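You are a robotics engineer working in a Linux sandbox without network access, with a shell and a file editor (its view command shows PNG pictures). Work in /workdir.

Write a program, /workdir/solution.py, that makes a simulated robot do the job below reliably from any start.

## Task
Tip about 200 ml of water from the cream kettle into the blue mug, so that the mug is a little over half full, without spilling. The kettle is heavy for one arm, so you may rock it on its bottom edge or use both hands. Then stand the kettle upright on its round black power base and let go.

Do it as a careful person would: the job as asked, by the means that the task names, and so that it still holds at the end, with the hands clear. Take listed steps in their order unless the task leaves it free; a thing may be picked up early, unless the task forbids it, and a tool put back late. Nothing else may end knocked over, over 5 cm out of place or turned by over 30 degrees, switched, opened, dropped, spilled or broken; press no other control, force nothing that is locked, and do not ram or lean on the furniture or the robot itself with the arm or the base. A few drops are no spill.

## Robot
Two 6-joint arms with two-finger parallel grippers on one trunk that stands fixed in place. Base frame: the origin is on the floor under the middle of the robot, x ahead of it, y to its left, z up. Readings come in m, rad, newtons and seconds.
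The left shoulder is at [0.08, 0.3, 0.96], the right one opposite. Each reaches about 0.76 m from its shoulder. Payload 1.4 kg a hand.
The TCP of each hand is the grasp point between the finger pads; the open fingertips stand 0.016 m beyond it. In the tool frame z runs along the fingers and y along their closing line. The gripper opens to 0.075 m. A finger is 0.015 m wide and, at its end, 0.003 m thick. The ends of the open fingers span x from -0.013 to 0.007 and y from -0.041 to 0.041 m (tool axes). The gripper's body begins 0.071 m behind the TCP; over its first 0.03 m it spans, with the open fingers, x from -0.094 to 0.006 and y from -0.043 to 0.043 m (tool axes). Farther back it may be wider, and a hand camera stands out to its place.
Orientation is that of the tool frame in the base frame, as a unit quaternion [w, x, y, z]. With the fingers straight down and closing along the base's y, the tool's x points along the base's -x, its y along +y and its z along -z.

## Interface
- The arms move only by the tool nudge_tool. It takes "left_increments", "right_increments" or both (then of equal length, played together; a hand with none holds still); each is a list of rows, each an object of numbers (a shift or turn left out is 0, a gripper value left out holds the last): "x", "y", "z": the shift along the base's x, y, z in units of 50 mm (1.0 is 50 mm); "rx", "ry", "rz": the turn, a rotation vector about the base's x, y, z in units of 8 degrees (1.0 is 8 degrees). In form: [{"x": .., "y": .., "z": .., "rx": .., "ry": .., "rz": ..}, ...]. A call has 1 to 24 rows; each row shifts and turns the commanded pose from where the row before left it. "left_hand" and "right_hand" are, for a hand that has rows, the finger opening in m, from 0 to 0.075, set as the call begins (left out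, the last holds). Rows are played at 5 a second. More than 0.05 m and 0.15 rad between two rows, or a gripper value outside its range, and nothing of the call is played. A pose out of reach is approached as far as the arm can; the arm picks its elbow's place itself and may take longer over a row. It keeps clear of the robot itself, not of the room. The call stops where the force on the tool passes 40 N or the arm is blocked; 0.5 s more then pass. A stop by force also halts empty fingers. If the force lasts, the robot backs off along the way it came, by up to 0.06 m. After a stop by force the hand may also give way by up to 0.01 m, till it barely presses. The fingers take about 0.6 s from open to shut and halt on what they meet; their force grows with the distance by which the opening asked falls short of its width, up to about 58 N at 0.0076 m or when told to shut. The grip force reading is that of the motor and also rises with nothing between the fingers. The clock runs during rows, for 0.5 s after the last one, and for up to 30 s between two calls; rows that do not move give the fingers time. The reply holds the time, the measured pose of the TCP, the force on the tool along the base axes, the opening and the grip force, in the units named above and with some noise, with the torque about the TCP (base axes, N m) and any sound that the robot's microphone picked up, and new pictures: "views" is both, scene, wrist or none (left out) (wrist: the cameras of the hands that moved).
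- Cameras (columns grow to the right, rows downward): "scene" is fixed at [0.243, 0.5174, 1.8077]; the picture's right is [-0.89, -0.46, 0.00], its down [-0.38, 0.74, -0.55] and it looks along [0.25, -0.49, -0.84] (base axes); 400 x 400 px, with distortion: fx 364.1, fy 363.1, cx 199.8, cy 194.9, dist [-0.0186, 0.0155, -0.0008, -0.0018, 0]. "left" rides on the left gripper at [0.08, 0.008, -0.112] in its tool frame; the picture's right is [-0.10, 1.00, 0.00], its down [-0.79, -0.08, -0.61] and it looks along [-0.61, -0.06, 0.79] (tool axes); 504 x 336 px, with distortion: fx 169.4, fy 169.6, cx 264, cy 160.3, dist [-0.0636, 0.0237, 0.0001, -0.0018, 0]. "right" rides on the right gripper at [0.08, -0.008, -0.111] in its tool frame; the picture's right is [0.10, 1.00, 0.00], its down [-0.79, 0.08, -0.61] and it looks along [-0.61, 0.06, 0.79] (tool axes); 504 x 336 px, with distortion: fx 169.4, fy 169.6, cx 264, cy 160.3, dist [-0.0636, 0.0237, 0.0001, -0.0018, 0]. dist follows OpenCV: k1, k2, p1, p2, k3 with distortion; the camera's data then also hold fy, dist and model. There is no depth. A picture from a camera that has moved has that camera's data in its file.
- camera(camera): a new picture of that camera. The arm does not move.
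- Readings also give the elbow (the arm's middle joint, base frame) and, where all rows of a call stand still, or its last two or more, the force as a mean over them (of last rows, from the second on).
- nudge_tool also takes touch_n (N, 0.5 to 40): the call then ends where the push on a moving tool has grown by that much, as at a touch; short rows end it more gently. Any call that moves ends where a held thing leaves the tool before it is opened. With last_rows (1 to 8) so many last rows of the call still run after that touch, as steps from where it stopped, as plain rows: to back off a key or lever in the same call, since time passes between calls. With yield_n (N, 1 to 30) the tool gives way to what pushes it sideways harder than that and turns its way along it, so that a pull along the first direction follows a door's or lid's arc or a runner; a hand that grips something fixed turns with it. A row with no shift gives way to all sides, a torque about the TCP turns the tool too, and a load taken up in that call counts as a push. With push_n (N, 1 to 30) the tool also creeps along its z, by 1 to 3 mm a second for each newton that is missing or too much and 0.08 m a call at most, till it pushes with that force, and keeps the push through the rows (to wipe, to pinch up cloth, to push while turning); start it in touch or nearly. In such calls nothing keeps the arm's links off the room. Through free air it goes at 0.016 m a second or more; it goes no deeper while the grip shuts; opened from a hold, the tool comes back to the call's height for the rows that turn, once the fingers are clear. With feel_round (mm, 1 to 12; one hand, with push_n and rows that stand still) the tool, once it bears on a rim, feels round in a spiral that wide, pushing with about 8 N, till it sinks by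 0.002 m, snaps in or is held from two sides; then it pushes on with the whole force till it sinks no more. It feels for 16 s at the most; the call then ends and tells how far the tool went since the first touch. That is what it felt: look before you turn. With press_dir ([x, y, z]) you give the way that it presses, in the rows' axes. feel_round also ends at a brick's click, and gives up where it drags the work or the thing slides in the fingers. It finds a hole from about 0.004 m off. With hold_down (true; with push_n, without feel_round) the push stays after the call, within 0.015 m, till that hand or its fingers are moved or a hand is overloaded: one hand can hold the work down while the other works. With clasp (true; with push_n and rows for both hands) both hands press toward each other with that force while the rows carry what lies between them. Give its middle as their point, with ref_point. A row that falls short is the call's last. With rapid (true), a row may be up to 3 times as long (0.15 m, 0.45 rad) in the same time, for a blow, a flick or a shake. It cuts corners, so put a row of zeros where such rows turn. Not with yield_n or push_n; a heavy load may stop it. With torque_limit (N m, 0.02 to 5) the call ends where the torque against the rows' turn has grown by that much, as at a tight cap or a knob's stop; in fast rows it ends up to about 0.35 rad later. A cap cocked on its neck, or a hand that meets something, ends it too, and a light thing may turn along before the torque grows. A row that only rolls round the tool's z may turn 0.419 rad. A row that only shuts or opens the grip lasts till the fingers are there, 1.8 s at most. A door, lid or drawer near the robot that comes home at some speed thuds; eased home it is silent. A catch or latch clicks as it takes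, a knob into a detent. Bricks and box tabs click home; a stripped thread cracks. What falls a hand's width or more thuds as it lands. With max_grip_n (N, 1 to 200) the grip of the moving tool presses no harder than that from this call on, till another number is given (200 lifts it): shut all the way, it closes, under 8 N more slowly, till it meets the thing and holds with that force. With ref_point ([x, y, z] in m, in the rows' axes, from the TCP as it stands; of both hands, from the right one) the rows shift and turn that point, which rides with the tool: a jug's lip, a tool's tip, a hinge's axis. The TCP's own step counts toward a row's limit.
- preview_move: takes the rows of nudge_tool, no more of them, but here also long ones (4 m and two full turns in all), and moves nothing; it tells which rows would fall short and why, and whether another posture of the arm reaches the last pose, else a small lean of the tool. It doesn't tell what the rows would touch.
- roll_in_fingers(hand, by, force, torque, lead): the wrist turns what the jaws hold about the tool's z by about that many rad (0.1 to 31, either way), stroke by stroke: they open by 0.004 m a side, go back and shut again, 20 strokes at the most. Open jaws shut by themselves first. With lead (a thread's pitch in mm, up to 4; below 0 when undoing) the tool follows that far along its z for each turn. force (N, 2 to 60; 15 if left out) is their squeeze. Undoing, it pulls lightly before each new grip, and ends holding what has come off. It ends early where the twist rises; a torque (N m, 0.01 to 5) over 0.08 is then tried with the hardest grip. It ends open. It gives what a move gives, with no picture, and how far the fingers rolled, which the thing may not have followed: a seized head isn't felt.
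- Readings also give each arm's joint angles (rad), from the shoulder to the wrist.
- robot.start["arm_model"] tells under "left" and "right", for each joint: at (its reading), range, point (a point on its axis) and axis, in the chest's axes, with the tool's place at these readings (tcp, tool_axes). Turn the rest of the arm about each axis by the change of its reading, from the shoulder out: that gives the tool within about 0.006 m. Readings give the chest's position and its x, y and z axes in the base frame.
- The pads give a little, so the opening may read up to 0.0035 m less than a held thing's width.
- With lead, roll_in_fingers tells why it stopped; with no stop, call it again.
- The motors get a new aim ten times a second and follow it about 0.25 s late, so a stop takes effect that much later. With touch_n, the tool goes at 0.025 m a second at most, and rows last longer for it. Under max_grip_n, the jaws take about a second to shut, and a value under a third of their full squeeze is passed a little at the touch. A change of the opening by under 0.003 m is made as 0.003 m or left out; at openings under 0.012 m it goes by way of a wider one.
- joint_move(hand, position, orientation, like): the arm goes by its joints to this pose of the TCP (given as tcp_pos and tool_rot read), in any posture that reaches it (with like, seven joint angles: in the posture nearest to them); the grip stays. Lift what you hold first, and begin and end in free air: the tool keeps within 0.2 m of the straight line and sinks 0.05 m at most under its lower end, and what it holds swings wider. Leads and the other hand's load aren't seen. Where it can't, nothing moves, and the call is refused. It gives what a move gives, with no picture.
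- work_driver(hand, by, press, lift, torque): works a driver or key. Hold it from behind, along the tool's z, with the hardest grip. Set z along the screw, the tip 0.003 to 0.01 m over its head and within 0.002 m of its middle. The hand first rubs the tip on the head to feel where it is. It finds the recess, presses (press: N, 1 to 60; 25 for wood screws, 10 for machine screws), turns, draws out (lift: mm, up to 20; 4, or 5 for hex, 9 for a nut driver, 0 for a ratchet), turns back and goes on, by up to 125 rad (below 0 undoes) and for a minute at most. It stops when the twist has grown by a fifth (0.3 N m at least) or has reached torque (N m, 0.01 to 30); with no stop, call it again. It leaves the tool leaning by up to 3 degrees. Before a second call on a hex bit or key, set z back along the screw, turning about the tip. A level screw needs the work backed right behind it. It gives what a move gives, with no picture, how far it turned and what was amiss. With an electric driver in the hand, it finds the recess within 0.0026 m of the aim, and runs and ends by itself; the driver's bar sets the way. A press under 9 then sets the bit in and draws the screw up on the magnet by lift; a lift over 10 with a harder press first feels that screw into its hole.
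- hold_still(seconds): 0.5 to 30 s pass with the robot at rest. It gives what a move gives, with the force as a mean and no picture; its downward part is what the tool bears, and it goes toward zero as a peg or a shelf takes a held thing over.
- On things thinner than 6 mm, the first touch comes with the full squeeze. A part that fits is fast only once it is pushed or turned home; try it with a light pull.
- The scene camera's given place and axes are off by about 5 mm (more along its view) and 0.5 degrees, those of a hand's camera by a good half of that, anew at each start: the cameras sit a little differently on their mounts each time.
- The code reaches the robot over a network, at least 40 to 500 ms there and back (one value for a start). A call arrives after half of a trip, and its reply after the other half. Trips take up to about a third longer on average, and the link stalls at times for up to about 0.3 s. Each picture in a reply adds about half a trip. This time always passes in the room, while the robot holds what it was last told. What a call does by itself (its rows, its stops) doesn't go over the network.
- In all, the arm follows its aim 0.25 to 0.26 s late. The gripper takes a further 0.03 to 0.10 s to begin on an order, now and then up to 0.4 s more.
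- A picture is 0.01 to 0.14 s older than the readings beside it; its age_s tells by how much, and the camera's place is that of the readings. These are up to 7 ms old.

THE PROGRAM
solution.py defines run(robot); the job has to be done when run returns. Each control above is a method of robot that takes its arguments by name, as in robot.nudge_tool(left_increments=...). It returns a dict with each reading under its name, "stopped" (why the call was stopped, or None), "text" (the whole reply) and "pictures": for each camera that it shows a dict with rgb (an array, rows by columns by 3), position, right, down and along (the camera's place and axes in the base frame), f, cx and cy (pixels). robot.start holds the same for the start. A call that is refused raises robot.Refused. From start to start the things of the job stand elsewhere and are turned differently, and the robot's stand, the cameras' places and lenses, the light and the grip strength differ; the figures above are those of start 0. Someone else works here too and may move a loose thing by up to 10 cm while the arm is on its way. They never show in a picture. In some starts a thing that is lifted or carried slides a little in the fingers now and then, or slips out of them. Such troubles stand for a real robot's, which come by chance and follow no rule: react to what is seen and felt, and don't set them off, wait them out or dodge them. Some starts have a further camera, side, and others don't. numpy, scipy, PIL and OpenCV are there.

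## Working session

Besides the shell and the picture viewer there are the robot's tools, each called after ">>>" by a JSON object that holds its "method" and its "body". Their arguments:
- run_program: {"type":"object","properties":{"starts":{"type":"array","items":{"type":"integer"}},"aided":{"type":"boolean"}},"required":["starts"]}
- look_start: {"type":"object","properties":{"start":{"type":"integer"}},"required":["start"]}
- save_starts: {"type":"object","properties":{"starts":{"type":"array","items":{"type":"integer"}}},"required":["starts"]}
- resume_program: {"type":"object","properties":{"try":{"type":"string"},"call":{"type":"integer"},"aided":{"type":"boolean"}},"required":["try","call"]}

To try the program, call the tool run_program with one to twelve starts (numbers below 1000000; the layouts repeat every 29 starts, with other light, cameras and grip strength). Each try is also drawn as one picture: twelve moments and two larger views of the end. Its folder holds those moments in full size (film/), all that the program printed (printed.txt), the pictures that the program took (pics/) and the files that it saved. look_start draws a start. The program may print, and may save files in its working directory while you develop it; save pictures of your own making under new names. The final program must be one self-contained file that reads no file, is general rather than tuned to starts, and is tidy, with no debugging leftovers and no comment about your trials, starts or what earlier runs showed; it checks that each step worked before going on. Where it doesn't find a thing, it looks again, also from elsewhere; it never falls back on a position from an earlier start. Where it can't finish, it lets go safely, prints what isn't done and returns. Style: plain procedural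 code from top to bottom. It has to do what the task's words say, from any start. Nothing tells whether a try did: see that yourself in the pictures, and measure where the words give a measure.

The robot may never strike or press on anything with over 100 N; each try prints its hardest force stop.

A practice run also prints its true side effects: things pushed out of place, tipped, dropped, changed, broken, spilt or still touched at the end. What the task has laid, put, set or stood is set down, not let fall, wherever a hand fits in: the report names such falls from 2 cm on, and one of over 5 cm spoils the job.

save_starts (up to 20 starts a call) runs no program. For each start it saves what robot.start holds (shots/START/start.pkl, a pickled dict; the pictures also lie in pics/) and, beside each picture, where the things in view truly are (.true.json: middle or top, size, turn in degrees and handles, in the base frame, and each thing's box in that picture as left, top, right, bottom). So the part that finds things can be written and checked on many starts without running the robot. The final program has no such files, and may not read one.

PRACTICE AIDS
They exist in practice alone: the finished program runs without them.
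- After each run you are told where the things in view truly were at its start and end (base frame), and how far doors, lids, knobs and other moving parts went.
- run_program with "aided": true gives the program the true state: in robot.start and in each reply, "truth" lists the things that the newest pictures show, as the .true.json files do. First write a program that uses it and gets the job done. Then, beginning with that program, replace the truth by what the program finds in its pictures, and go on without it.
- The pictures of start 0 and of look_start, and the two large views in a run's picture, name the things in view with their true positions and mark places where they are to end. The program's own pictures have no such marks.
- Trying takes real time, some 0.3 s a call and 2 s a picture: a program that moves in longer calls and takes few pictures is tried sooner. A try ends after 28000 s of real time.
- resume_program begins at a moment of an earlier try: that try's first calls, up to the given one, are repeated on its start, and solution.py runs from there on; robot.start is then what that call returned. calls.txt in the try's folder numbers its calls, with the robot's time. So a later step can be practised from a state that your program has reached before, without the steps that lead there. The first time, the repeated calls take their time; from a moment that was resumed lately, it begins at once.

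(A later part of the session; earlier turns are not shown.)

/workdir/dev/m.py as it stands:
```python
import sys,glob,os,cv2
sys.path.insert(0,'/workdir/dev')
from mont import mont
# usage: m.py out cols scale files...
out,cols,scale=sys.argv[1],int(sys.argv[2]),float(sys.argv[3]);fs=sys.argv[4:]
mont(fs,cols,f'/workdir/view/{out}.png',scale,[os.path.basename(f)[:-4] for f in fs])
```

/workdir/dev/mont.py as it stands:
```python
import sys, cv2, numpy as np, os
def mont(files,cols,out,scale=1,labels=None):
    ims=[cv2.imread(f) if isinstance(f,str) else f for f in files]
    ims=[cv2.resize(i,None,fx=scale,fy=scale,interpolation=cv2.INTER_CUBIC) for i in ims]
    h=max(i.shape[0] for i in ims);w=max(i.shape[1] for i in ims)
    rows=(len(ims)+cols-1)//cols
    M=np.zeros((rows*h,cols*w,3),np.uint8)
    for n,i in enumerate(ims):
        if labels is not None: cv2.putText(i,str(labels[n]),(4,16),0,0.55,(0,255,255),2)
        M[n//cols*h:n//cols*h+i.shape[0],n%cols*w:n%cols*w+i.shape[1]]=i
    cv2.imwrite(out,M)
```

```bash
cd /workdir && cat src/50_carry.py src/70_run.py
```

```text
def resting_load(axes, share):
    """What the hand exerts to balance the kettle on its toe and to take a share of its weight off the toe."""
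    lever = axes @ (state["grasp"][0] - TOE)
    way = np.cross(axes[:, 1], lever)
    moment = np.cross(axes @ (MIDDLE_OF_MASS - TOE), state["weight"] * UP) @ axes[:, 1]
    load = share * carrying_load(axes) + (1 - share) * np.r_[moment * way / (way @ way), 0, 0, 0]
    return load * min(np.arccos(min(axes[2, 2], 1)) / (4 * DEG), 1)


def in_air(origin, axes):
    toe = origin + axes @ TOE
    return toe[2] > FOOT + 0.035 or flat(toe[:2] - state["base"]) > 0.14


def take_up_load(robot, side):
    """A stop drops the command to where the arm was, so it sags. Holds the kettle where it has got to."""
    pose = held_kettle(side)
    step(robot, side, hand_on(*pose), resting_load(pose[1], 1.0 if in_air(*pose) else 0.0))


def carry(robot, side, poses, shares):
    """Takes the held kettle through poses, bearing these shares of its weight. False if it was lost or stopped far from the last."""
    loads = [resting_load(axes, share) for (_, axes), share in zip(poses, shares)]
    if not follow(robot, side, [hand_on(*pose) for pose in poses], loads=loads) and holds_handle(side):
        take_up_load(robot, side)
    return holds_handle(side) and np.linalg.norm(actual(side)[0] - hand_on(*poses[-1])[0]) < 0.06


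def flight(side, resting):
    """Poses from the kettle on its toe into the air: first the shoulder draws it up, then the wrist turns across."""
    low = joints_for(side, *hand_on(*on_toe(resting)))[0]
    swing, shoulder, elbow = low[0] + 8 * DEG, 0.0, min(low[2], 75 * DEG)
    axes = hand_on(UP, kettle_axes(swing + 14 * DEG, 35 * DEG))[1]
    high = joints_for(side, SHOULDER[side] + 0.4 * unit(swing) + axes @ WRIST_TO_TCP, axes)[0]
    high[1:4] = shoulder, elbow, high[1:4].sum() - shoulder - elbow
    return [kettle_in(*pose_for(side, low + (high - low) * share ** np.array([2, 1, 1, 1, 2, 2]))) for share in np.r_[0, 0, eased(21)[:19]]]


def swing_kettle(robot, side, goal):
    """Carries the kettle through the air, in short steps, to these values of lip and angles. False if it was lost or stopped."""
    start = lip_values(*held_kettle(side, sent))
    way = np.r_[goal[:3] - start[:3], wrap(goal[3:] - start[3:])]
    count = int(max(np.linalg.norm(way[:3]) / 0.03, np.abs(way[3:]).max() / (5.1 * DEG))) + 1
    for share in np.arange(1, count + 1) / count:
        pose = lip_pose(start + way * share)
        if not holds_handle(side):
            break
        if not step(robot, side, hand_on(*pose), carrying_load(pose[1])) and holds_handle(side):
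            take_up_load(robot, side)
            return False
    return holds_handle(side)


def on_toe(values):
    """The kettle's origin and axes for the x and y of its toe on the base, its spout bearing and its tilt."""
    return kettle_with(TOE, np.r_[values[:2], FOOT], *values[2:])


def toe_values(ahead, spout, tilt):
    """The toe so far ahead of the base's middle."""
    return np.r_[state["base"] + ahead * unit(spout)[:2], spout, tilt]


def toe_now(side):
    origin, axes = held_kettle(side, sent)
    return np.r_[(origin + axes @ TOE)[:2], lip_values(origin, axes)[3:5]]


def rock(robot, side, values, upward):
    """Tips the standing kettle onto its toe, or lets it down from there."""
    shares = np.r_[eased(12), 1] if upward else np.r_[1 - eased(10), 0, 0]
    return carry(robot, side, [on_toe(values * [1, 1, 1, share]) for share in shares], RESTING * shares)


def walk(robot, side, start, goal, shares, rows=16):
    """Slides the toe across the base. The hand bears these shares of the weight before, meanwhile and after."""
    poses = [on_toe(start + (goal - start) * share) for share in np.r_[0, 0, eased(rows), 1, 1, 1, 1]]
    return carry(robot, side, poses, np.interp(np.arange(rows + 6), [-1, 2, rows + 2, rows + 4], np.array(shares)[[0, 1, 1, 2]]))


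def over_base(side, ahead):
    """Where the kettle takes off and lands: tipped well forward, its handle turned toward the shoulder."""
    return toe_values(ahead, handy_spout(side) - 23 * DEG, 22 * DEG)


def lift_kettle(robot, side, choosy):
    """Rocks the kettle onto its toe, draws it back across the base till the shoulder can bear it, and lifts it.

    If choosy, it goes no further once the handle has slid in the fingers."""
    origin, axes = kettle_pose()
    rocked, drawn = np.r_[(origin + axes @ TOE)[:2], state["kettle"][2], 9 * DEG], over_base(side, -0.05)
    if not rock(robot, side, rocked, True) or (see_grasp(robot, side) and not well_held(side) and choosy):
        return False
    if not walk(robot, side, rocked, drawn, (RESTING, 0.55, POISED)):
        return False
    TELL(robot, side, "walked")
    slid = not see_grasp(robot, side) or not well_held(side)
    if slid and (choosy or not walk(robot, side, toe_now(side), drawn, (POISED, 0.55, POISED), 6)):
        return False
    poses = flight(side, drawn)
    carry(robot, side, poses, np.interp(np.arange(len(poses)), [-1, 2], [POISED, 1]))
    TELL(robot, side, "lifted")
    return holds_handle(side) and in_air(*held_kettle(side))


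def sight_base(robot):
    values, picture = find(robot, bare_base, base_likeness, near=state["base"])
    if values is not None:
        values = fit([picture], bare_base, values[:2], [0.01, 0.01], 4, 1, learn=False)
    if values is not None:
        state["base"] = values
    return values is not None


def way_down(side):
    """The flight that ends with the toe on the middle of the base, or as much short of it as the arm's reach needs."""
    spare = spare_reach(side, *hand_on(*on_toe(over_base(side, 0.0))))
    return flight(side, over_base(side, np.clip(1.2 * (spare - 0.022), -0.035, 0)))[::-1]


def land_kettle(robot, side):
    """Brings the kettle down on its base, toe first. After each long move it finds the base and the kettle's place in the hand anew."""
    for _ in range(3):
        see_grasp(robot, side)
        sight_base(robot)
        before, poses = sent(side)[0], way_down(side)
        if swing_kettle(robot, side, lip_values(*poses[0])) and np.linalg.norm(sent(side)[0] - before) < 0.02:
            break
    if holds_handle(side):
        carry(robot, side, poses, np.interp(np.arange(len(poses)), [14, 18, 20], [1, 0.85, POISED]))
        see_grasp(robot, side)
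    TELL(robot, side, "landed")


def seat_miss(robot, guess):
    """How far the kettle's foot is from the middle of its base and how much it leans; None if no camera shows it."""
    for camera in state["fixed"]:
        values = fit([look(robot, camera)], resting_kettle, np.r_[guess, 0, 0, state["base"]],
                     [0.012, 0.012, 4 * DEG, 2 * DEG, 2 * DEG, 0.008, 0.008], 12, 6, learn=False)
        if values is not None:
            state["kettle"], state["base"] = np.r_[values[:3], values[5:] - values[:2]], values[5:]
            return values[:2] - values[5:], flat(values[3:5])
    return None


def seat_kettle(robot, side):
    """Slides the toe to the base's far rim and lets the kettle down; shifts it till it stands in the middle."""
    start, seat = toe_now(side), toe_values(TOE[0], handy_spout(side), 10 * DEG)
    if start[3] < 3 * DEG:
        start[3] = seat[3]
        rock(robot, side, start, True)
    walk(robot, side, start, seat, (POISED, 0.85, RESTING))
    for tries_left in range(4, -1, -1):
        rock(robot, side, seat, False)
        seen = seat_miss(robot, np.r_[held_kettle(side)[0][:2], seat[2]])
        TELL(robot, side, f"down {seen}")
        if seen is None or (flat(seen[0]) < 0.0068 and seen[1] < 4 * DEG) or not tries_left or not holds_handle(side):
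            break
        see_grasp(robot, side)
        start, seat = seat, seat - np.r_[1.3 * seen[0], 0, 0]
        rock(robot, side, start, True)
        walk(robot, side, start, seat, (RESTING, 0.9, RESTING), 6)


def kettle_seated(robot):
    seen = seat_miss(robot, state["kettle"][:3])
    return seen is not None and flat(seen[0]) < 0.009 and seen[1] < 1.8 * DEG


def get_ready(robot):
    """Sets up what is known at the start, folds both arms away and finds the kettle."""
    state.clear()
    state.update(reply=robot.start, fixed=["scene", "side"] if "side" in robot.start["pictures"] else ["scene"],
                 errors=np.zeros(48), doubt=np.diag(np.r_[HAND_DOUBT, HAND_DOUBT, FIXED_DOUBT, FIXED_DOUBT] ** 2),
                 grasp=(GRIP, HAND_ON_BAR), weight=WEIGHT, level=0.0, level_seen=False, flowed=False, grain=0.05, steepest=0.0)
    for side in SHOULDER:
        state[side] = {"way": np.zeros(6)}
        restart_from_here(side)
    for side in SHOULDER:
        step(robot, side, sent(side))
        park(robot, side)
        see_fingers(robot, side)
    state["kettle"] = find_anywhere(robot, standing_kettle, kettle_likeness, (0.003, 0.003))
    return state["kettle"] is not None


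def run(robot):
    if not get_ready(robot):
        print("Not done: the kettle wasn't found, so nothing was poured.")
        return
    state["base"] = state["kettle"][:2]
    side = state["carrier"] = carrying_side()
    seated = True
    for tries_left in range(6, -1, -1):
        if abs(wanted_turn()) > 20 * DEG and not turn_kettle(robot):
            break
        state["grasp"] = GRIP, HAND_ON_BAR
        if ("watch" not in state and not prepare_pour(robot, side)) or not face_kettle(robot, side):
            break
        if abs(wanted_turn()) > 25 * DEG or not take_handle(robot, side, [0.006, 0.008, 0.012]):
            continue
        if not mug_filled() and lift_kettle(robot, side, choosy=tries_left > 2):
            fill_mug(robot, side)
            land_kettle(robot, side)
        if holds_handle(side):
            seat_kettle(robot, side)
        leave_handle(robot, side)
        park(robot, side)
        seated = kettle_seated(robot)
        if mug_filled() and seated:
            print(f"Done: the kettle is on its base, and the water is {'seen' if state['level_seen'] else 'reckoned'} "
                  f"to stand {state['level'] * 1000:.0f} mm high in the mug.")
            return
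    park(robot, side)
    if not mug_filled():
        print("Not done: the mug hasn't got its 200 ml of water.")
    if not seated:
        print("Not done: the kettle wasn't seen to stand squarely on its base.")
```

```bash
cd /workdir && cat src/60_pour.py
```

```text
# The height of 200 ml of water above the bench, what a degree more of tilt adds to it, and the water's weight per m of it.
FULL_LEVEL, LEVEL_PER_DEGREE, WEIGHT_PER_LEVEL = 0.06, 0.0068, 34.0
HEIGHTS = np.arange(0.01, 0.09, 0.0005)


def plan_pour(side, mug):
    state["mug"], state["spout"], state["dry_wall"] = mug, pouring_way(side, mug), None
    state["watch"] = watching_pose(OTHER[side], mug, state["spout"])


def sight_mug(robot, side, spread):
    """Takes the free hand to where it can watch the pour and finds the mug anew, give or take spread. False if it isn't there."""
    move(robot, side, *state["watch"], opening=0.0)
    settle(robot, side, 0.005)
    pictures, known = [look(robot, camera) for camera in state["fixed"] + [side]], (state["errors"], state["doubt"])
    from_above = search(pictures[0], standing_mug, mug_likeness, near=state["mug"])
    guess = state["mug"] if from_above is None else np.r_[from_above[:2], state["mug"][2]]
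    values = fit(pictures, standing_mug, guess, [spread, spread, 0.1], 16 if joint_error(side).any() else 44, 8)
    if values is None or flat(values - state["mug"]) > 0.025:
        state["errors"], state["doubt"] = known
        return False
    state["mug"] = values
    return True


def prepare_pour(robot, side):
    """With both hands free: finds the mug, plans the pour, and lets the watching hand learn its place beside the mug."""
    watcher, found = OTHER[side], False
    for _ in range(3):
        mug = find_anywhere(robot, standing_mug, mug_likeness)
        if mug is not None:
            plan_pour(side, mug)
            found = sight_mug(robot, watcher, 0.008) and sight_mug(robot, watcher, 0.008)
        park(robot, watcher)
        if found:
            break
    return found


def inner_wall(picture):
    """The mug's far inner wall unrolled, as the log of its colours, a row for each height; NaN where it is hidden."""
    camera, foot = true_camera(picture, state["errors"]), np.r_[state["mug"][:2], BENCH]
    eye = camera["position"] - foot
    points = ring(0.035, 0, 90)[25:66] @ about("z", bearing(-eye)).T + HEIGHTS[:, None, None] * UP
    at_rim = points + (eye - points) * (MUG_HEIGHT - points[..., 2:]) / (eye[2] - points[..., 2:])
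    colours = sample(cv2.GaussianBlur(picture["rgb"].astype(np.float32), (0, 0), 0.6), project(camera, foot + points))
    return np.where(np.linalg.norm(at_rim[..., :2], axis=2, keepdims=True) < 0.033, np.log(colours + 10), np.nan)


def line_scores(strength, slants):
    """For each row, the best median of strength (NaN where hidden) along the straight lines across that slant by so many rows."""
    shifts = np.round(slants[:, None] * np.linspace(-1, 1, strength.shape[1])).astype(int)
    rows = np.clip(np.arange(len(strength))[:, None, None] + shifts, 0, len(strength) - 1)
    lines = np.ma.masked_invalid(strength)[rows, np.arange(strength.shape[1])]
    return (np.ma.median(lines, 2) * (lines.count(2) > 12)).filled(0).max(1)


def stream_shows(change):
    """Whether a thin, light streak has appeared in front of the wall."""
    light = (change.mean(2) + change[..., 2] - change[..., 0])[(HEIGHTS > 0.04) & (HEIGHTS < 0.08)].T
    ridge = np.minimum(light[3:-3] - light[:-6], light[3:-3] - light[6:])
    state["streak"] = line_scores(np.pad(np.nan_to_num(ridge), ((1, 1), (0, 0))), np.arange(-10, 11)).max()
    return state["streak"] > 0.06 + state["grain"]


def water_line(change, low, high, margin=0.0):
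    """The height between low and high under which the wall has turned bluer, and lighter or darker, in a step that stands
    out from the picture's grain. None if there is none."""
    steps = change[:-10] - change[10:]
    steps -= median_filter(np.nan_to_num(steps), (51, 1, 1))
    strength = cv2.blur(np.nan_to_num(2.5 * (steps[..., 2] - steps[..., 0]) + np.abs(steps.mean(2))), (3, 3)) + 0 * steps[..., 0]
    heights = HEIGHTS[5:-5]
    scores = line_scores(strength, np.arange(-8, 9, 2)) * (low < heights) * (heights < high)
    state["score"] = scores.max()
    return heights[np.argmax(scores)] if scores.max() > 0.04 + 4.5 * state["grain"] + margin else None


def wall_change(picture):
    """Finds the mug in the watching hand's picture. Gives how its inner wall differs from before the pour; None if it isn't there."""
    mug = fit([picture], standing_mug, state["mug"], [0.003, 0.003, 0.05], 4, 1, learn=False)
    if mug is None:
        return None
    state["mug"] = mug
    wall = inner_wall(picture)
    if state["dry_wall"] is None:
        state["dry_wall"] = wall
    return wall - state["dry_wall"]


def note_level(change, rise):
    """Notes the water's level during the pour. Once water runs, where the level doesn't show it has risen as expected."""
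    flowing, wet = stream_shows(change), state["level"] > 0
    if wet:
        expected = state["level"] + rise
        line = water_line(change, state["level"] - 0.008, max(expected, 0.025) + 0.018)
    else:
        expected, shade = 0.012 * flowing, change.mean(2)[HEIGHTS < 0.06]
        grain = np.nanmedian(np.abs(shade[:, 2:-2] - (shade[:, :-4] + shade[:, 4:]) / 2))
        if 0 < grain < state["grain"]:
            state["grain"] = grain
        line = water_line(change, 0, 0.045, 0.0 if flowing else 0.05) if state["steepest"] > 59 * DEG else None
    state["level"], state["level_seen"] = expected if line is None else line, line is not None
    state["flowed"] |= flowing or (wet and line is not None)
    if not state["level"]:
        state["dry_wall"] = np.where(np.isnan(change), state["dry_wall"], state["dry_wall"] + change / 2)


def check_level(robot, side):
    """Reads the level of the calm water. The mug counts as empty if neither that nor a stream has shown."""
    pictures = [look(robot, OTHER[side]) for _ in range(3)]
    changes = [change for change in map(wall_change, pictures) if change is not None]
    if changes:
        line = water_line(np.mean(changes, 0), 0, 0.08)
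        state["level"], state["level_seen"] = state["level"] * state["flowed"] if line is None else line, line is not None
    DEBUG_POUR(robot, side, pictures[0], 0, np.zeros(6))


def next_tilt(tilt, lacking, to_come):
    """The step in tilt: long while nothing can run out, shorter as the mug fills, and none while enough may be on its way."""
    if tilt < max(58 * DEG, state["steepest"] - 8 * DEG):
        return 5 * DEG
    if not state["level"]:
        return 2 * DEG
    return 0.0 if lacking < 2.5 * to_come else np.clip(0.8 * lacking / LEVEL_PER_DEGREE, 0.5, 1.3) * DEG


def pour(robot, side):
    """Tips the kettle step by step while the cameras show its lip over the mug, till the water is high enough.

    Half of what a step lets out is still to come when its picture is taken."""
    watcher, tilt, higher, misses, to_come = OTHER[side], 50 * DEG, 0.025, 0, 0.0
    offset, bias = np.zeros(6), np.zeros(6)
    for _ in range(45):
        wanted = pouring_values(state["mug"], state["spout"], tilt, higher)
        if tilt > (89 if state["level"] else 81) * DEG or not swing_kettle(robot, side, wanted + offset):
            break
        rise = LEVEL_PER_DEGREE * max(tilt - state["steepest"], 0) / DEG if state["level"] else 0.0
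        picture, state["steepest"] = look(robot, watcher), max(state["steepest"], tilt)
        change = wall_change(picture)
        if change is None:
            break
        note_level(change, to_come + rise / 2)
        DEBUG_POUR(robot, side, picture, tilt, bias)
        to_come = rise / 2
        lacking = FULL_LEVEL - state["level"] - to_come
        if lacking < 0.003:
            break
        held = lip_values(*held_kettle(side))
        pictures = [picture] + [look(robot, camera) for camera in state["fixed"][::-1]]
        seen = fit(pictures, tipped_kettle, held + bias, np.repeat([0.01, 3 * DEG], 3), 12, 3, learn=False)
        if seen is None:
            seen = fit(pictures[:1], tipped_kettle, held + bias, np.repeat([0.02, 7 * DEG], 3), 24, 12, learn=False)
        misses = misses + 1 if seen is None else 0
        if misses > 1:
            break
        if seen is not None:
            bias = seen - held
            miss, dry = wanted - seen, tilt < 62 * DEG
            if dry or np.linalg.norm(miss[:3]) > 0.006:
                offset += 0.6 * miss * [1, 1, 1, 0, dry, dry]
            higher, tilt = 0.0, tilt + next_tilt(tilt, lacking, to_come) * (flat(miss) < 0.01 or tilt < 55 * DEG)
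    state["level"] += to_come
    swing_kettle(robot, side, pouring_values(state["mug"], state["spout"], min(tilt, 60 * DEG)) + offset)
    swing_kettle(robot, side, waiting_values())
    check_level(robot, side)
    state["weight"] = WEIGHT - WEIGHT_PER_LEVEL * state["level"]


def mug_filled():
    return state["level"] > FULL_LEVEL - 0.0065


def waiting_values():
    return pouring_values(state["mug"], state["spout"], 45 * DEG, 0.06)


def follow_mug(robot, side):
    """With the kettle in hand: looks for the mug from where the watching hand is, then with that hand and the kettle out of the way."""
    mug = search(look(robot, OTHER[side]), standing_mug, mug_likeness, near=state["mug"])
    park(robot, OTHER[side])
    for aside in (waiting_values(), lip_values(*way_down(side)[0])):
        if mug is None and swing_kettle(robot, side, aside):
            mug = find(robot, standing_mug, mug_likeness)[0]
    if mug is not None and flat(mug - state["mug"]) > 0.015:
        plan_pour(side, mug)
    return mug is not None


def fill_mug(robot, side):
    """Carries the kettle to the mug and pours, following the mug if it has been moved."""
    for _ in range(4):
        if not swing_kettle(robot, side, waiting_values()):
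            break
        if see_grasp(robot, side) and not well_held(side):
            plan_pour(side, state["mug"])
            swing_kettle(robot, side, waiting_values())
        if sight_mug(robot, OTHER[side], 0.03):
            pour(robot, side)
        if mug_filled() or not follow_mug(robot, side):
            break
    park(robot, OTHER[side])
```

```bash
cd /workdir && cat src/40_take.py
```

```text
def park(robot, side, swing=35 * DEG):
    """Folds an arm up and out of the way."""
    swing *= np.sign(SHOULDER[side][1])
    place = sent(side)[0]
    if place[2] < BENCH + 0.11:
        lean_back = np.array([0, -0.11 / flat(place - SHOULDER[side]), 0, 0, 0, 0])
        move(robot, side, *pose_for(side, state[side]["joints"] + joint_error(side) + lean_back))
    return move(robot, side, SHOULDER[side] + 0.27 * unit(swing) + 0.16 * UP, hand(swing, 50 * DEG))


def find(robot, model, likeness, extra=(), near=None):
    """Searches the fixed cameras' pictures for a thing. Gives its values and the picture that showed it."""
    for camera in state["fixed"]:
        picture = look(robot, camera)
        values = search(picture, model, likeness, extra, near)
        if values is not None:
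            return values, picture
    return None, None


def find_anywhere(robot, model, likeness, extra=(), free=tuple(SHOULDER)):
    """As find; if need be, it moves the free arms out of the way and looks with their cameras too."""
    values = find(robot, model, likeness, extra)[0]
    for swing in (70 * DEG, -15 * DEG, 15 * DEG):
        for side in free:
            if values is None and park(robot, side, swing):
                values = find(robot, model, likeness, extra)[0]
            if values is None:
                values = search(look(robot, side), model, likeness, extra)
    return values


def kettle_pose():
    x, y, spout = state["kettle"][:3]
    return np.array([x, y, FOOT]), kettle_axes(spout)


def sight_kettle(robot, side):
    """Finds the standing kettle anew, and where this hand truly is beside it."""
    values, picture = find(robot, standing_kettle, kettle_likeness, (0.003, 0.003), state["kettle"])
    pictures = ([] if values is None else [picture]) + [look(robot, side)]
    values = fit(pictures, standing_kettle, state["kettle"] if values is None else values, [0.02, 0.02, 0.15, 0.003, 0.003],
                 16 if joint_error(side).any() else 44, 8)
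    if values is not None:
        state["kettle"], state["base"] = values, values[:2] + values[3:]
    return values is not None


def kettle_stays(robot):
    """Just before a grasp: False if a fixed camera shows that the kettle has been moved."""
    values, picture = find(robot, standing_kettle, kettle_likeness, (0.003, 0.003), state["kettle"])
    return values is None or flat(values - state["kettle"]) < (0.012 if picture["camera"] == "scene" else 0.03)


def face_kettle(robot, side):
    """Looks at the kettle from well back, and from elsewhere if that fails."""
    for aside in (0, 20, -20):
        centre = kettle_pose()[0]
        heading = bearing(centre - SHOULDER[side]) + aside * DEG
        move(robot, side, centre - 0.3 * unit(heading) + 0.24 * UP, hand(heading, 45 * DEG), opening=0.06)
        settle(robot, side, 0.008)
        if sight_kettle(robot, side):
            return True
        park(robot, side)
        values = find_anywhere(robot, standing_kettle, kettle_likeness, (0.003, 0.003))
        if values is None:
            break
        state["kettle"] = values
    return False


def handy_spout(side):
    """The spout's bearing at which this hand reaches the standing kettle's handle best."""
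    return bearing(np.r_[state["base"], 0] - SHOULDER[side]) + 58 * DEG


def carrying_side():
    """The left hand if it reaches the handle well, as the kettle then stays on the open side of the arm."""
    return "left" if spare_reach("left", *hand_on(np.r_[state["base"], FOOT], kettle_axes(handy_spout("left")))) > 0.025 else "right"


def wanted_turn():
    return wrap(handy_spout(state["carrier"]) - state["kettle"][2])


def knob_stroke(side):
    """The grasp on the knob and the turn that the arm's reach allows in one go. At full stretch the fingertips have to do."""
    (centre, axes), angle, choices = kettle_pose(), wanted_turn(), []
    knob = centre + axes @ KNOB
    for half in np.sign(angle) * np.linspace(min(abs(angle) / 2, 30 * DEG), min(abs(angle) / 2, 8 * DEG), 8):
        for short, rise in ((0, 0), (0.003, 0), (0.006, 0), (0.009, 1), (0.012, 2), (0.012, 5)):
            tool, spin = hand(bearing(knob - SHOULDER[side]) - half, -(7 + rise) * DEG), about("z", 2 * half)
            place = knob - short * tool[:, 2] + 0.0009 * rise * UP
            spare = min(spare_reach(side, place, tool), spare_reach(side, centre + spin @ (place - centre), spin @ tool))
            merit = 0.02 * abs(half) - 0.6 * short - 0.00017 * rise**2 + min(spare, 0.01) + min(spare, 0.002)
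            choices.append((merit, place, tool, 2 * half, spare))
    return max(choices, key=lambda choice: choice[0])[1:]


def let_go(robot, side, opening):
    """Opens the fingers once the arm has stopped pushing."""
    for _ in range(4):
        state[side]["joints"] = read_joints(side)
        follow(robot, side, [sent(side)] * 3)
        set_fingers(robot, side, opening)
        if grip_width(side) > opening - 0.008:
            break


def swivel(robot, side, place, axes, angle, nearer=0.0):
    """From this grasp, turns the kettle on its base, and draws it nearer by so much."""
    centre, shares = kettle_pose()[0], np.r_[eased(int(abs(angle) / (3 * DEG)) + 2), 1, 1]
    spins, drawn = [about("z", angle * share) for share in shares], nearer * unit(bearing(axes[:, 2]))
    follow(robot, side, [(centre + spin @ (place - centre) - share * drawn, spin @ axes) for spin, share in zip(spins, shares)],
           loads=[np.r_[0, 0, 0, 0, 0, 0.3 * np.sign(angle)]] * len(spins))
    DEBUG_SAY(robot, side, "turned")


def turn_by_knob(robot, side):
    """Takes the lid's knob and turns the kettle by one stroke, drawing it a little nearer if it is hard to reach."""
    place, axes = knob_stroke(side)[:2]
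    heading, before = bearing(axes[:, 2]), kettle_pose()[0]
    move(robot, side, place - 0.15 * unit(heading) + 0.035 * UP, hand(heading, 27 * DEG))
    if not sight_kettle(robot, side) or flat(kettle_pose()[0] - before) > 0.025:
        return
    place, axes, angle, spare = knob_stroke(side)
    if (move(robot, side, place - 0.07 * unit(heading) + 0.025 * UP, axes, 3 * DEG) and kettle_stays(robot)
            and move(robot, side, place - 0.015 * unit(heading) + 0.012 * UP, axes, 2 * DEG) and move(robot, side, place, axes, 1.5 * DEG)):
        settle(robot, side, 0.004)
        set_fingers(robot, side, 0.0, 50, 7)
        DEBUG_SAY(robot, side, f"knob spare {spare_reach(side, place, axes) * 1000:.0f} turn {angle / DEG:.0f}")
        if 0.008 < grip_width(side) < 0.028:
            swivel(robot, side, place, axes, angle, np.clip(0.006 - spare, 0, 0.006))
        let_go(robot, side, 0.06)
    place, axes = sent(side)
    move(robot, side, place + 0.02 * UP - 0.025 * axes[:, 2], pace=2 * DEG)
    move(robot, side, place + 0.03 * UP - 0.11 * axes[:, 2], pace=3 * DEG)


def turn_kettle(robot):
    """With the nearer hand, turns the kettle till its handle suits the hand that is to carry it.

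    It goes by the knob, unless that is barely in reach and the handle has come round far enough."""
    side = min(SHOULDER, key=lambda side: flat(kettle_pose()[0] - SHOULDER[side]))
    for strokes_left in range(8, -1, -1):
        seen = face_kettle(robot, side)
        if not seen or abs(wanted_turn()) < 9 * DEG or not strokes_left:
            break
        spare = knob_stroke(side)[3]
        if side != state["carrier"] or spare > 0.007 or spare_reach(side, *handle_grasp()) < min(spare, 0) - 0.006:
            turn_by_knob(robot, side)
        elif take_handle(robot, side, [0.02]):
            swivel(robot, side, *actual(side), wanted_turn())
            leave_handle(robot, side)
    park(robot, side)
    return seen and abs(wanted_turn()) < 25 * DEG


def handle_grasp():
    origin, axes = kettle_pose()
    return origin + axes @ GRIP, axes @ HAND_ON_BAR


def holds_handle(side):
    return 0.016 < grip_width(side) < 0.033


def note_grasp(side, origin, axes):
    place, tool = actual(side)
    state["grasp"] = axes.T @ (place - origin), axes.T @ tool


def see_grasp(robot, side):
    """Measures in the hand's own picture how the kettle sits in the fingers, however far it has turned. False if it doesn't show."""
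    (origin, axes), picture = held_kettle(side), look(robot, side, [side])

    def kettle_in_hand(values):
        turned = axes @ about("x", values[3]) @ about("y", values[4]) @ about("z", values[5])
        return [(kettle_outline, origin + axes @ (BAR + values[:3]) - turned @ BAR, turned)]

    def merit(values, span=0, step=1.0):
        return best_shift(picture, kettle_in_hand, np.r_[state["errors"], values], span, step)[1]

    angles, spread = np.arange(-42, 43, 6) * DEG, [0.002, 0.008, 0.012, 0.25, 0.06, 0.25]
    turns = sorted((np.r_[0, 0, 0, x, 0, z] for x in angles for z in angles), key=lambda values: -merit(values, 12, 3.0))
    near = fit([picture], kettle_in_hand, np.zeros(6), spread, 8, 24, False, 0.5)
    fits = [near] + [fit([picture], kettle_in_hand, guess, spread, 8, 4, False, 0.5) for guess in turns[:8]]
    best = max((values for values in fits if values is not None), key=lambda values: merit(values) + 1.5 * (values is near), default=None)
    if best is not None:
        note_grasp(side, *kettle_in_hand(best)[0][1:])
    DEBUG_TEXT("  grasp", best is not None, np.round((state["grasp"][0] - GRIP) * 1000), np.round(turn_of(state["grasp"][1] @ HAND_ON_BAR.T) / DEG, 1), grip_width(side))
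    return best is not None


def well_held(side):
    """Whether the handle has neither slid nor turned in the fingers."""
    miss, spin = state["grasp"][0] - GRIP, turn_of(state["grasp"][1] @ HAND_ON_BAR.T)
    return holds_handle(side) and grip_width(side) < 0.0243 and miss[1:].max() < 0.011 and flat(spin) < 8 * DEG


def shut_on_handle(robot, side):
    """Shuts the fingers and learns from the hand's own picture where it truly is. Gives how far that is from the best grip."""
    set_fingers(robot, side, 0.0, rows=6)
    DEBUG_SAY(robot, side, "handle")
    values = fit([look(robot, side, [side])], kettle_alone, state["kettle"], [0.006, 0.006, 0.06, 0, 0], 8, 12, least=0.5)
    if values is not None:
        state["kettle"] = values
    note_grasp(side, *kettle_pose())
    DEBUG_TEXT("  shut", np.round((state["grasp"][0] - GRIP) * 1000), np.round(turn_of(state["grasp"][1] @ HAND_ON_BAR.T) / DEG, 1), grip_width(side))
    return np.abs(state["grasp"][0] - GRIP).max()


def take_handle(robot, side, misses):
    """Takes the handle from the side, one finger between it and the kettle. Each of misses allows one try to be so far off."""
    before, axes = handle_grasp()
    heading = bearing(axes[:, 2])
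    move(robot, side, before - 0.145 * unit(heading) + 0.08 * UP, hand(heading + 10 * DEG, 30 * DEG), opening=0.05)
    if not sight_kettle(robot, side) or flat(handle_grasp()[0] - before) > 0.025:
        return False
    place, axes = handle_grasp()
    if (move(robot, side, place - 0.075 * axes[:, 2] + 0.05 * UP, axes)
            and move(robot, side, place - 0.055 * axes[:, 2] + 0.005 * UP, pace=2 * DEG) and settle(robot, side) and kettle_stays(robot)):
        for allowed in misses:
            if not (move(robot, side, *handle_grasp(), 2 * DEG) and settle(robot, side)):
                break
            if shut_on_handle(robot, side) < allowed and holds_handle(side):
                return True
            let_go(robot, side, 0.05)
    leave_handle(robot, side)
    return False


def leave_handle(robot, side):
    if grip_width(side) < 0.04:
        let_go(robot, side, 0.05)
    place, axes = sent(side)
    back = -unit(bearing(axes[:, 2]))
    move(robot, side, place + 0.06 * back + 0.012 * UP, pace=2 * DEG)
    move(robot, side, place + 0.095 * back + 0.11 * UP)
```

```bash
cd /workdir && P=runs/078_start232/pics; python dev/m.py a 4 0.75 $P/087_left.png $P/090_left.png $P/093_left.png $P/108_left.png $P/133_left.png $P/158_left.png $P/183_left.png $P/207_left.png $P/221_left.png $P/225_left.png $P/112_right.png $P/115_right.png $P/119_right.png $P/126_right.png $P/110_scene.png $P/111_side.png $P/121_scene.png $P/120_side.png $P/222_scene.png $P/229_scene.png
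```

```text
(no output)
```

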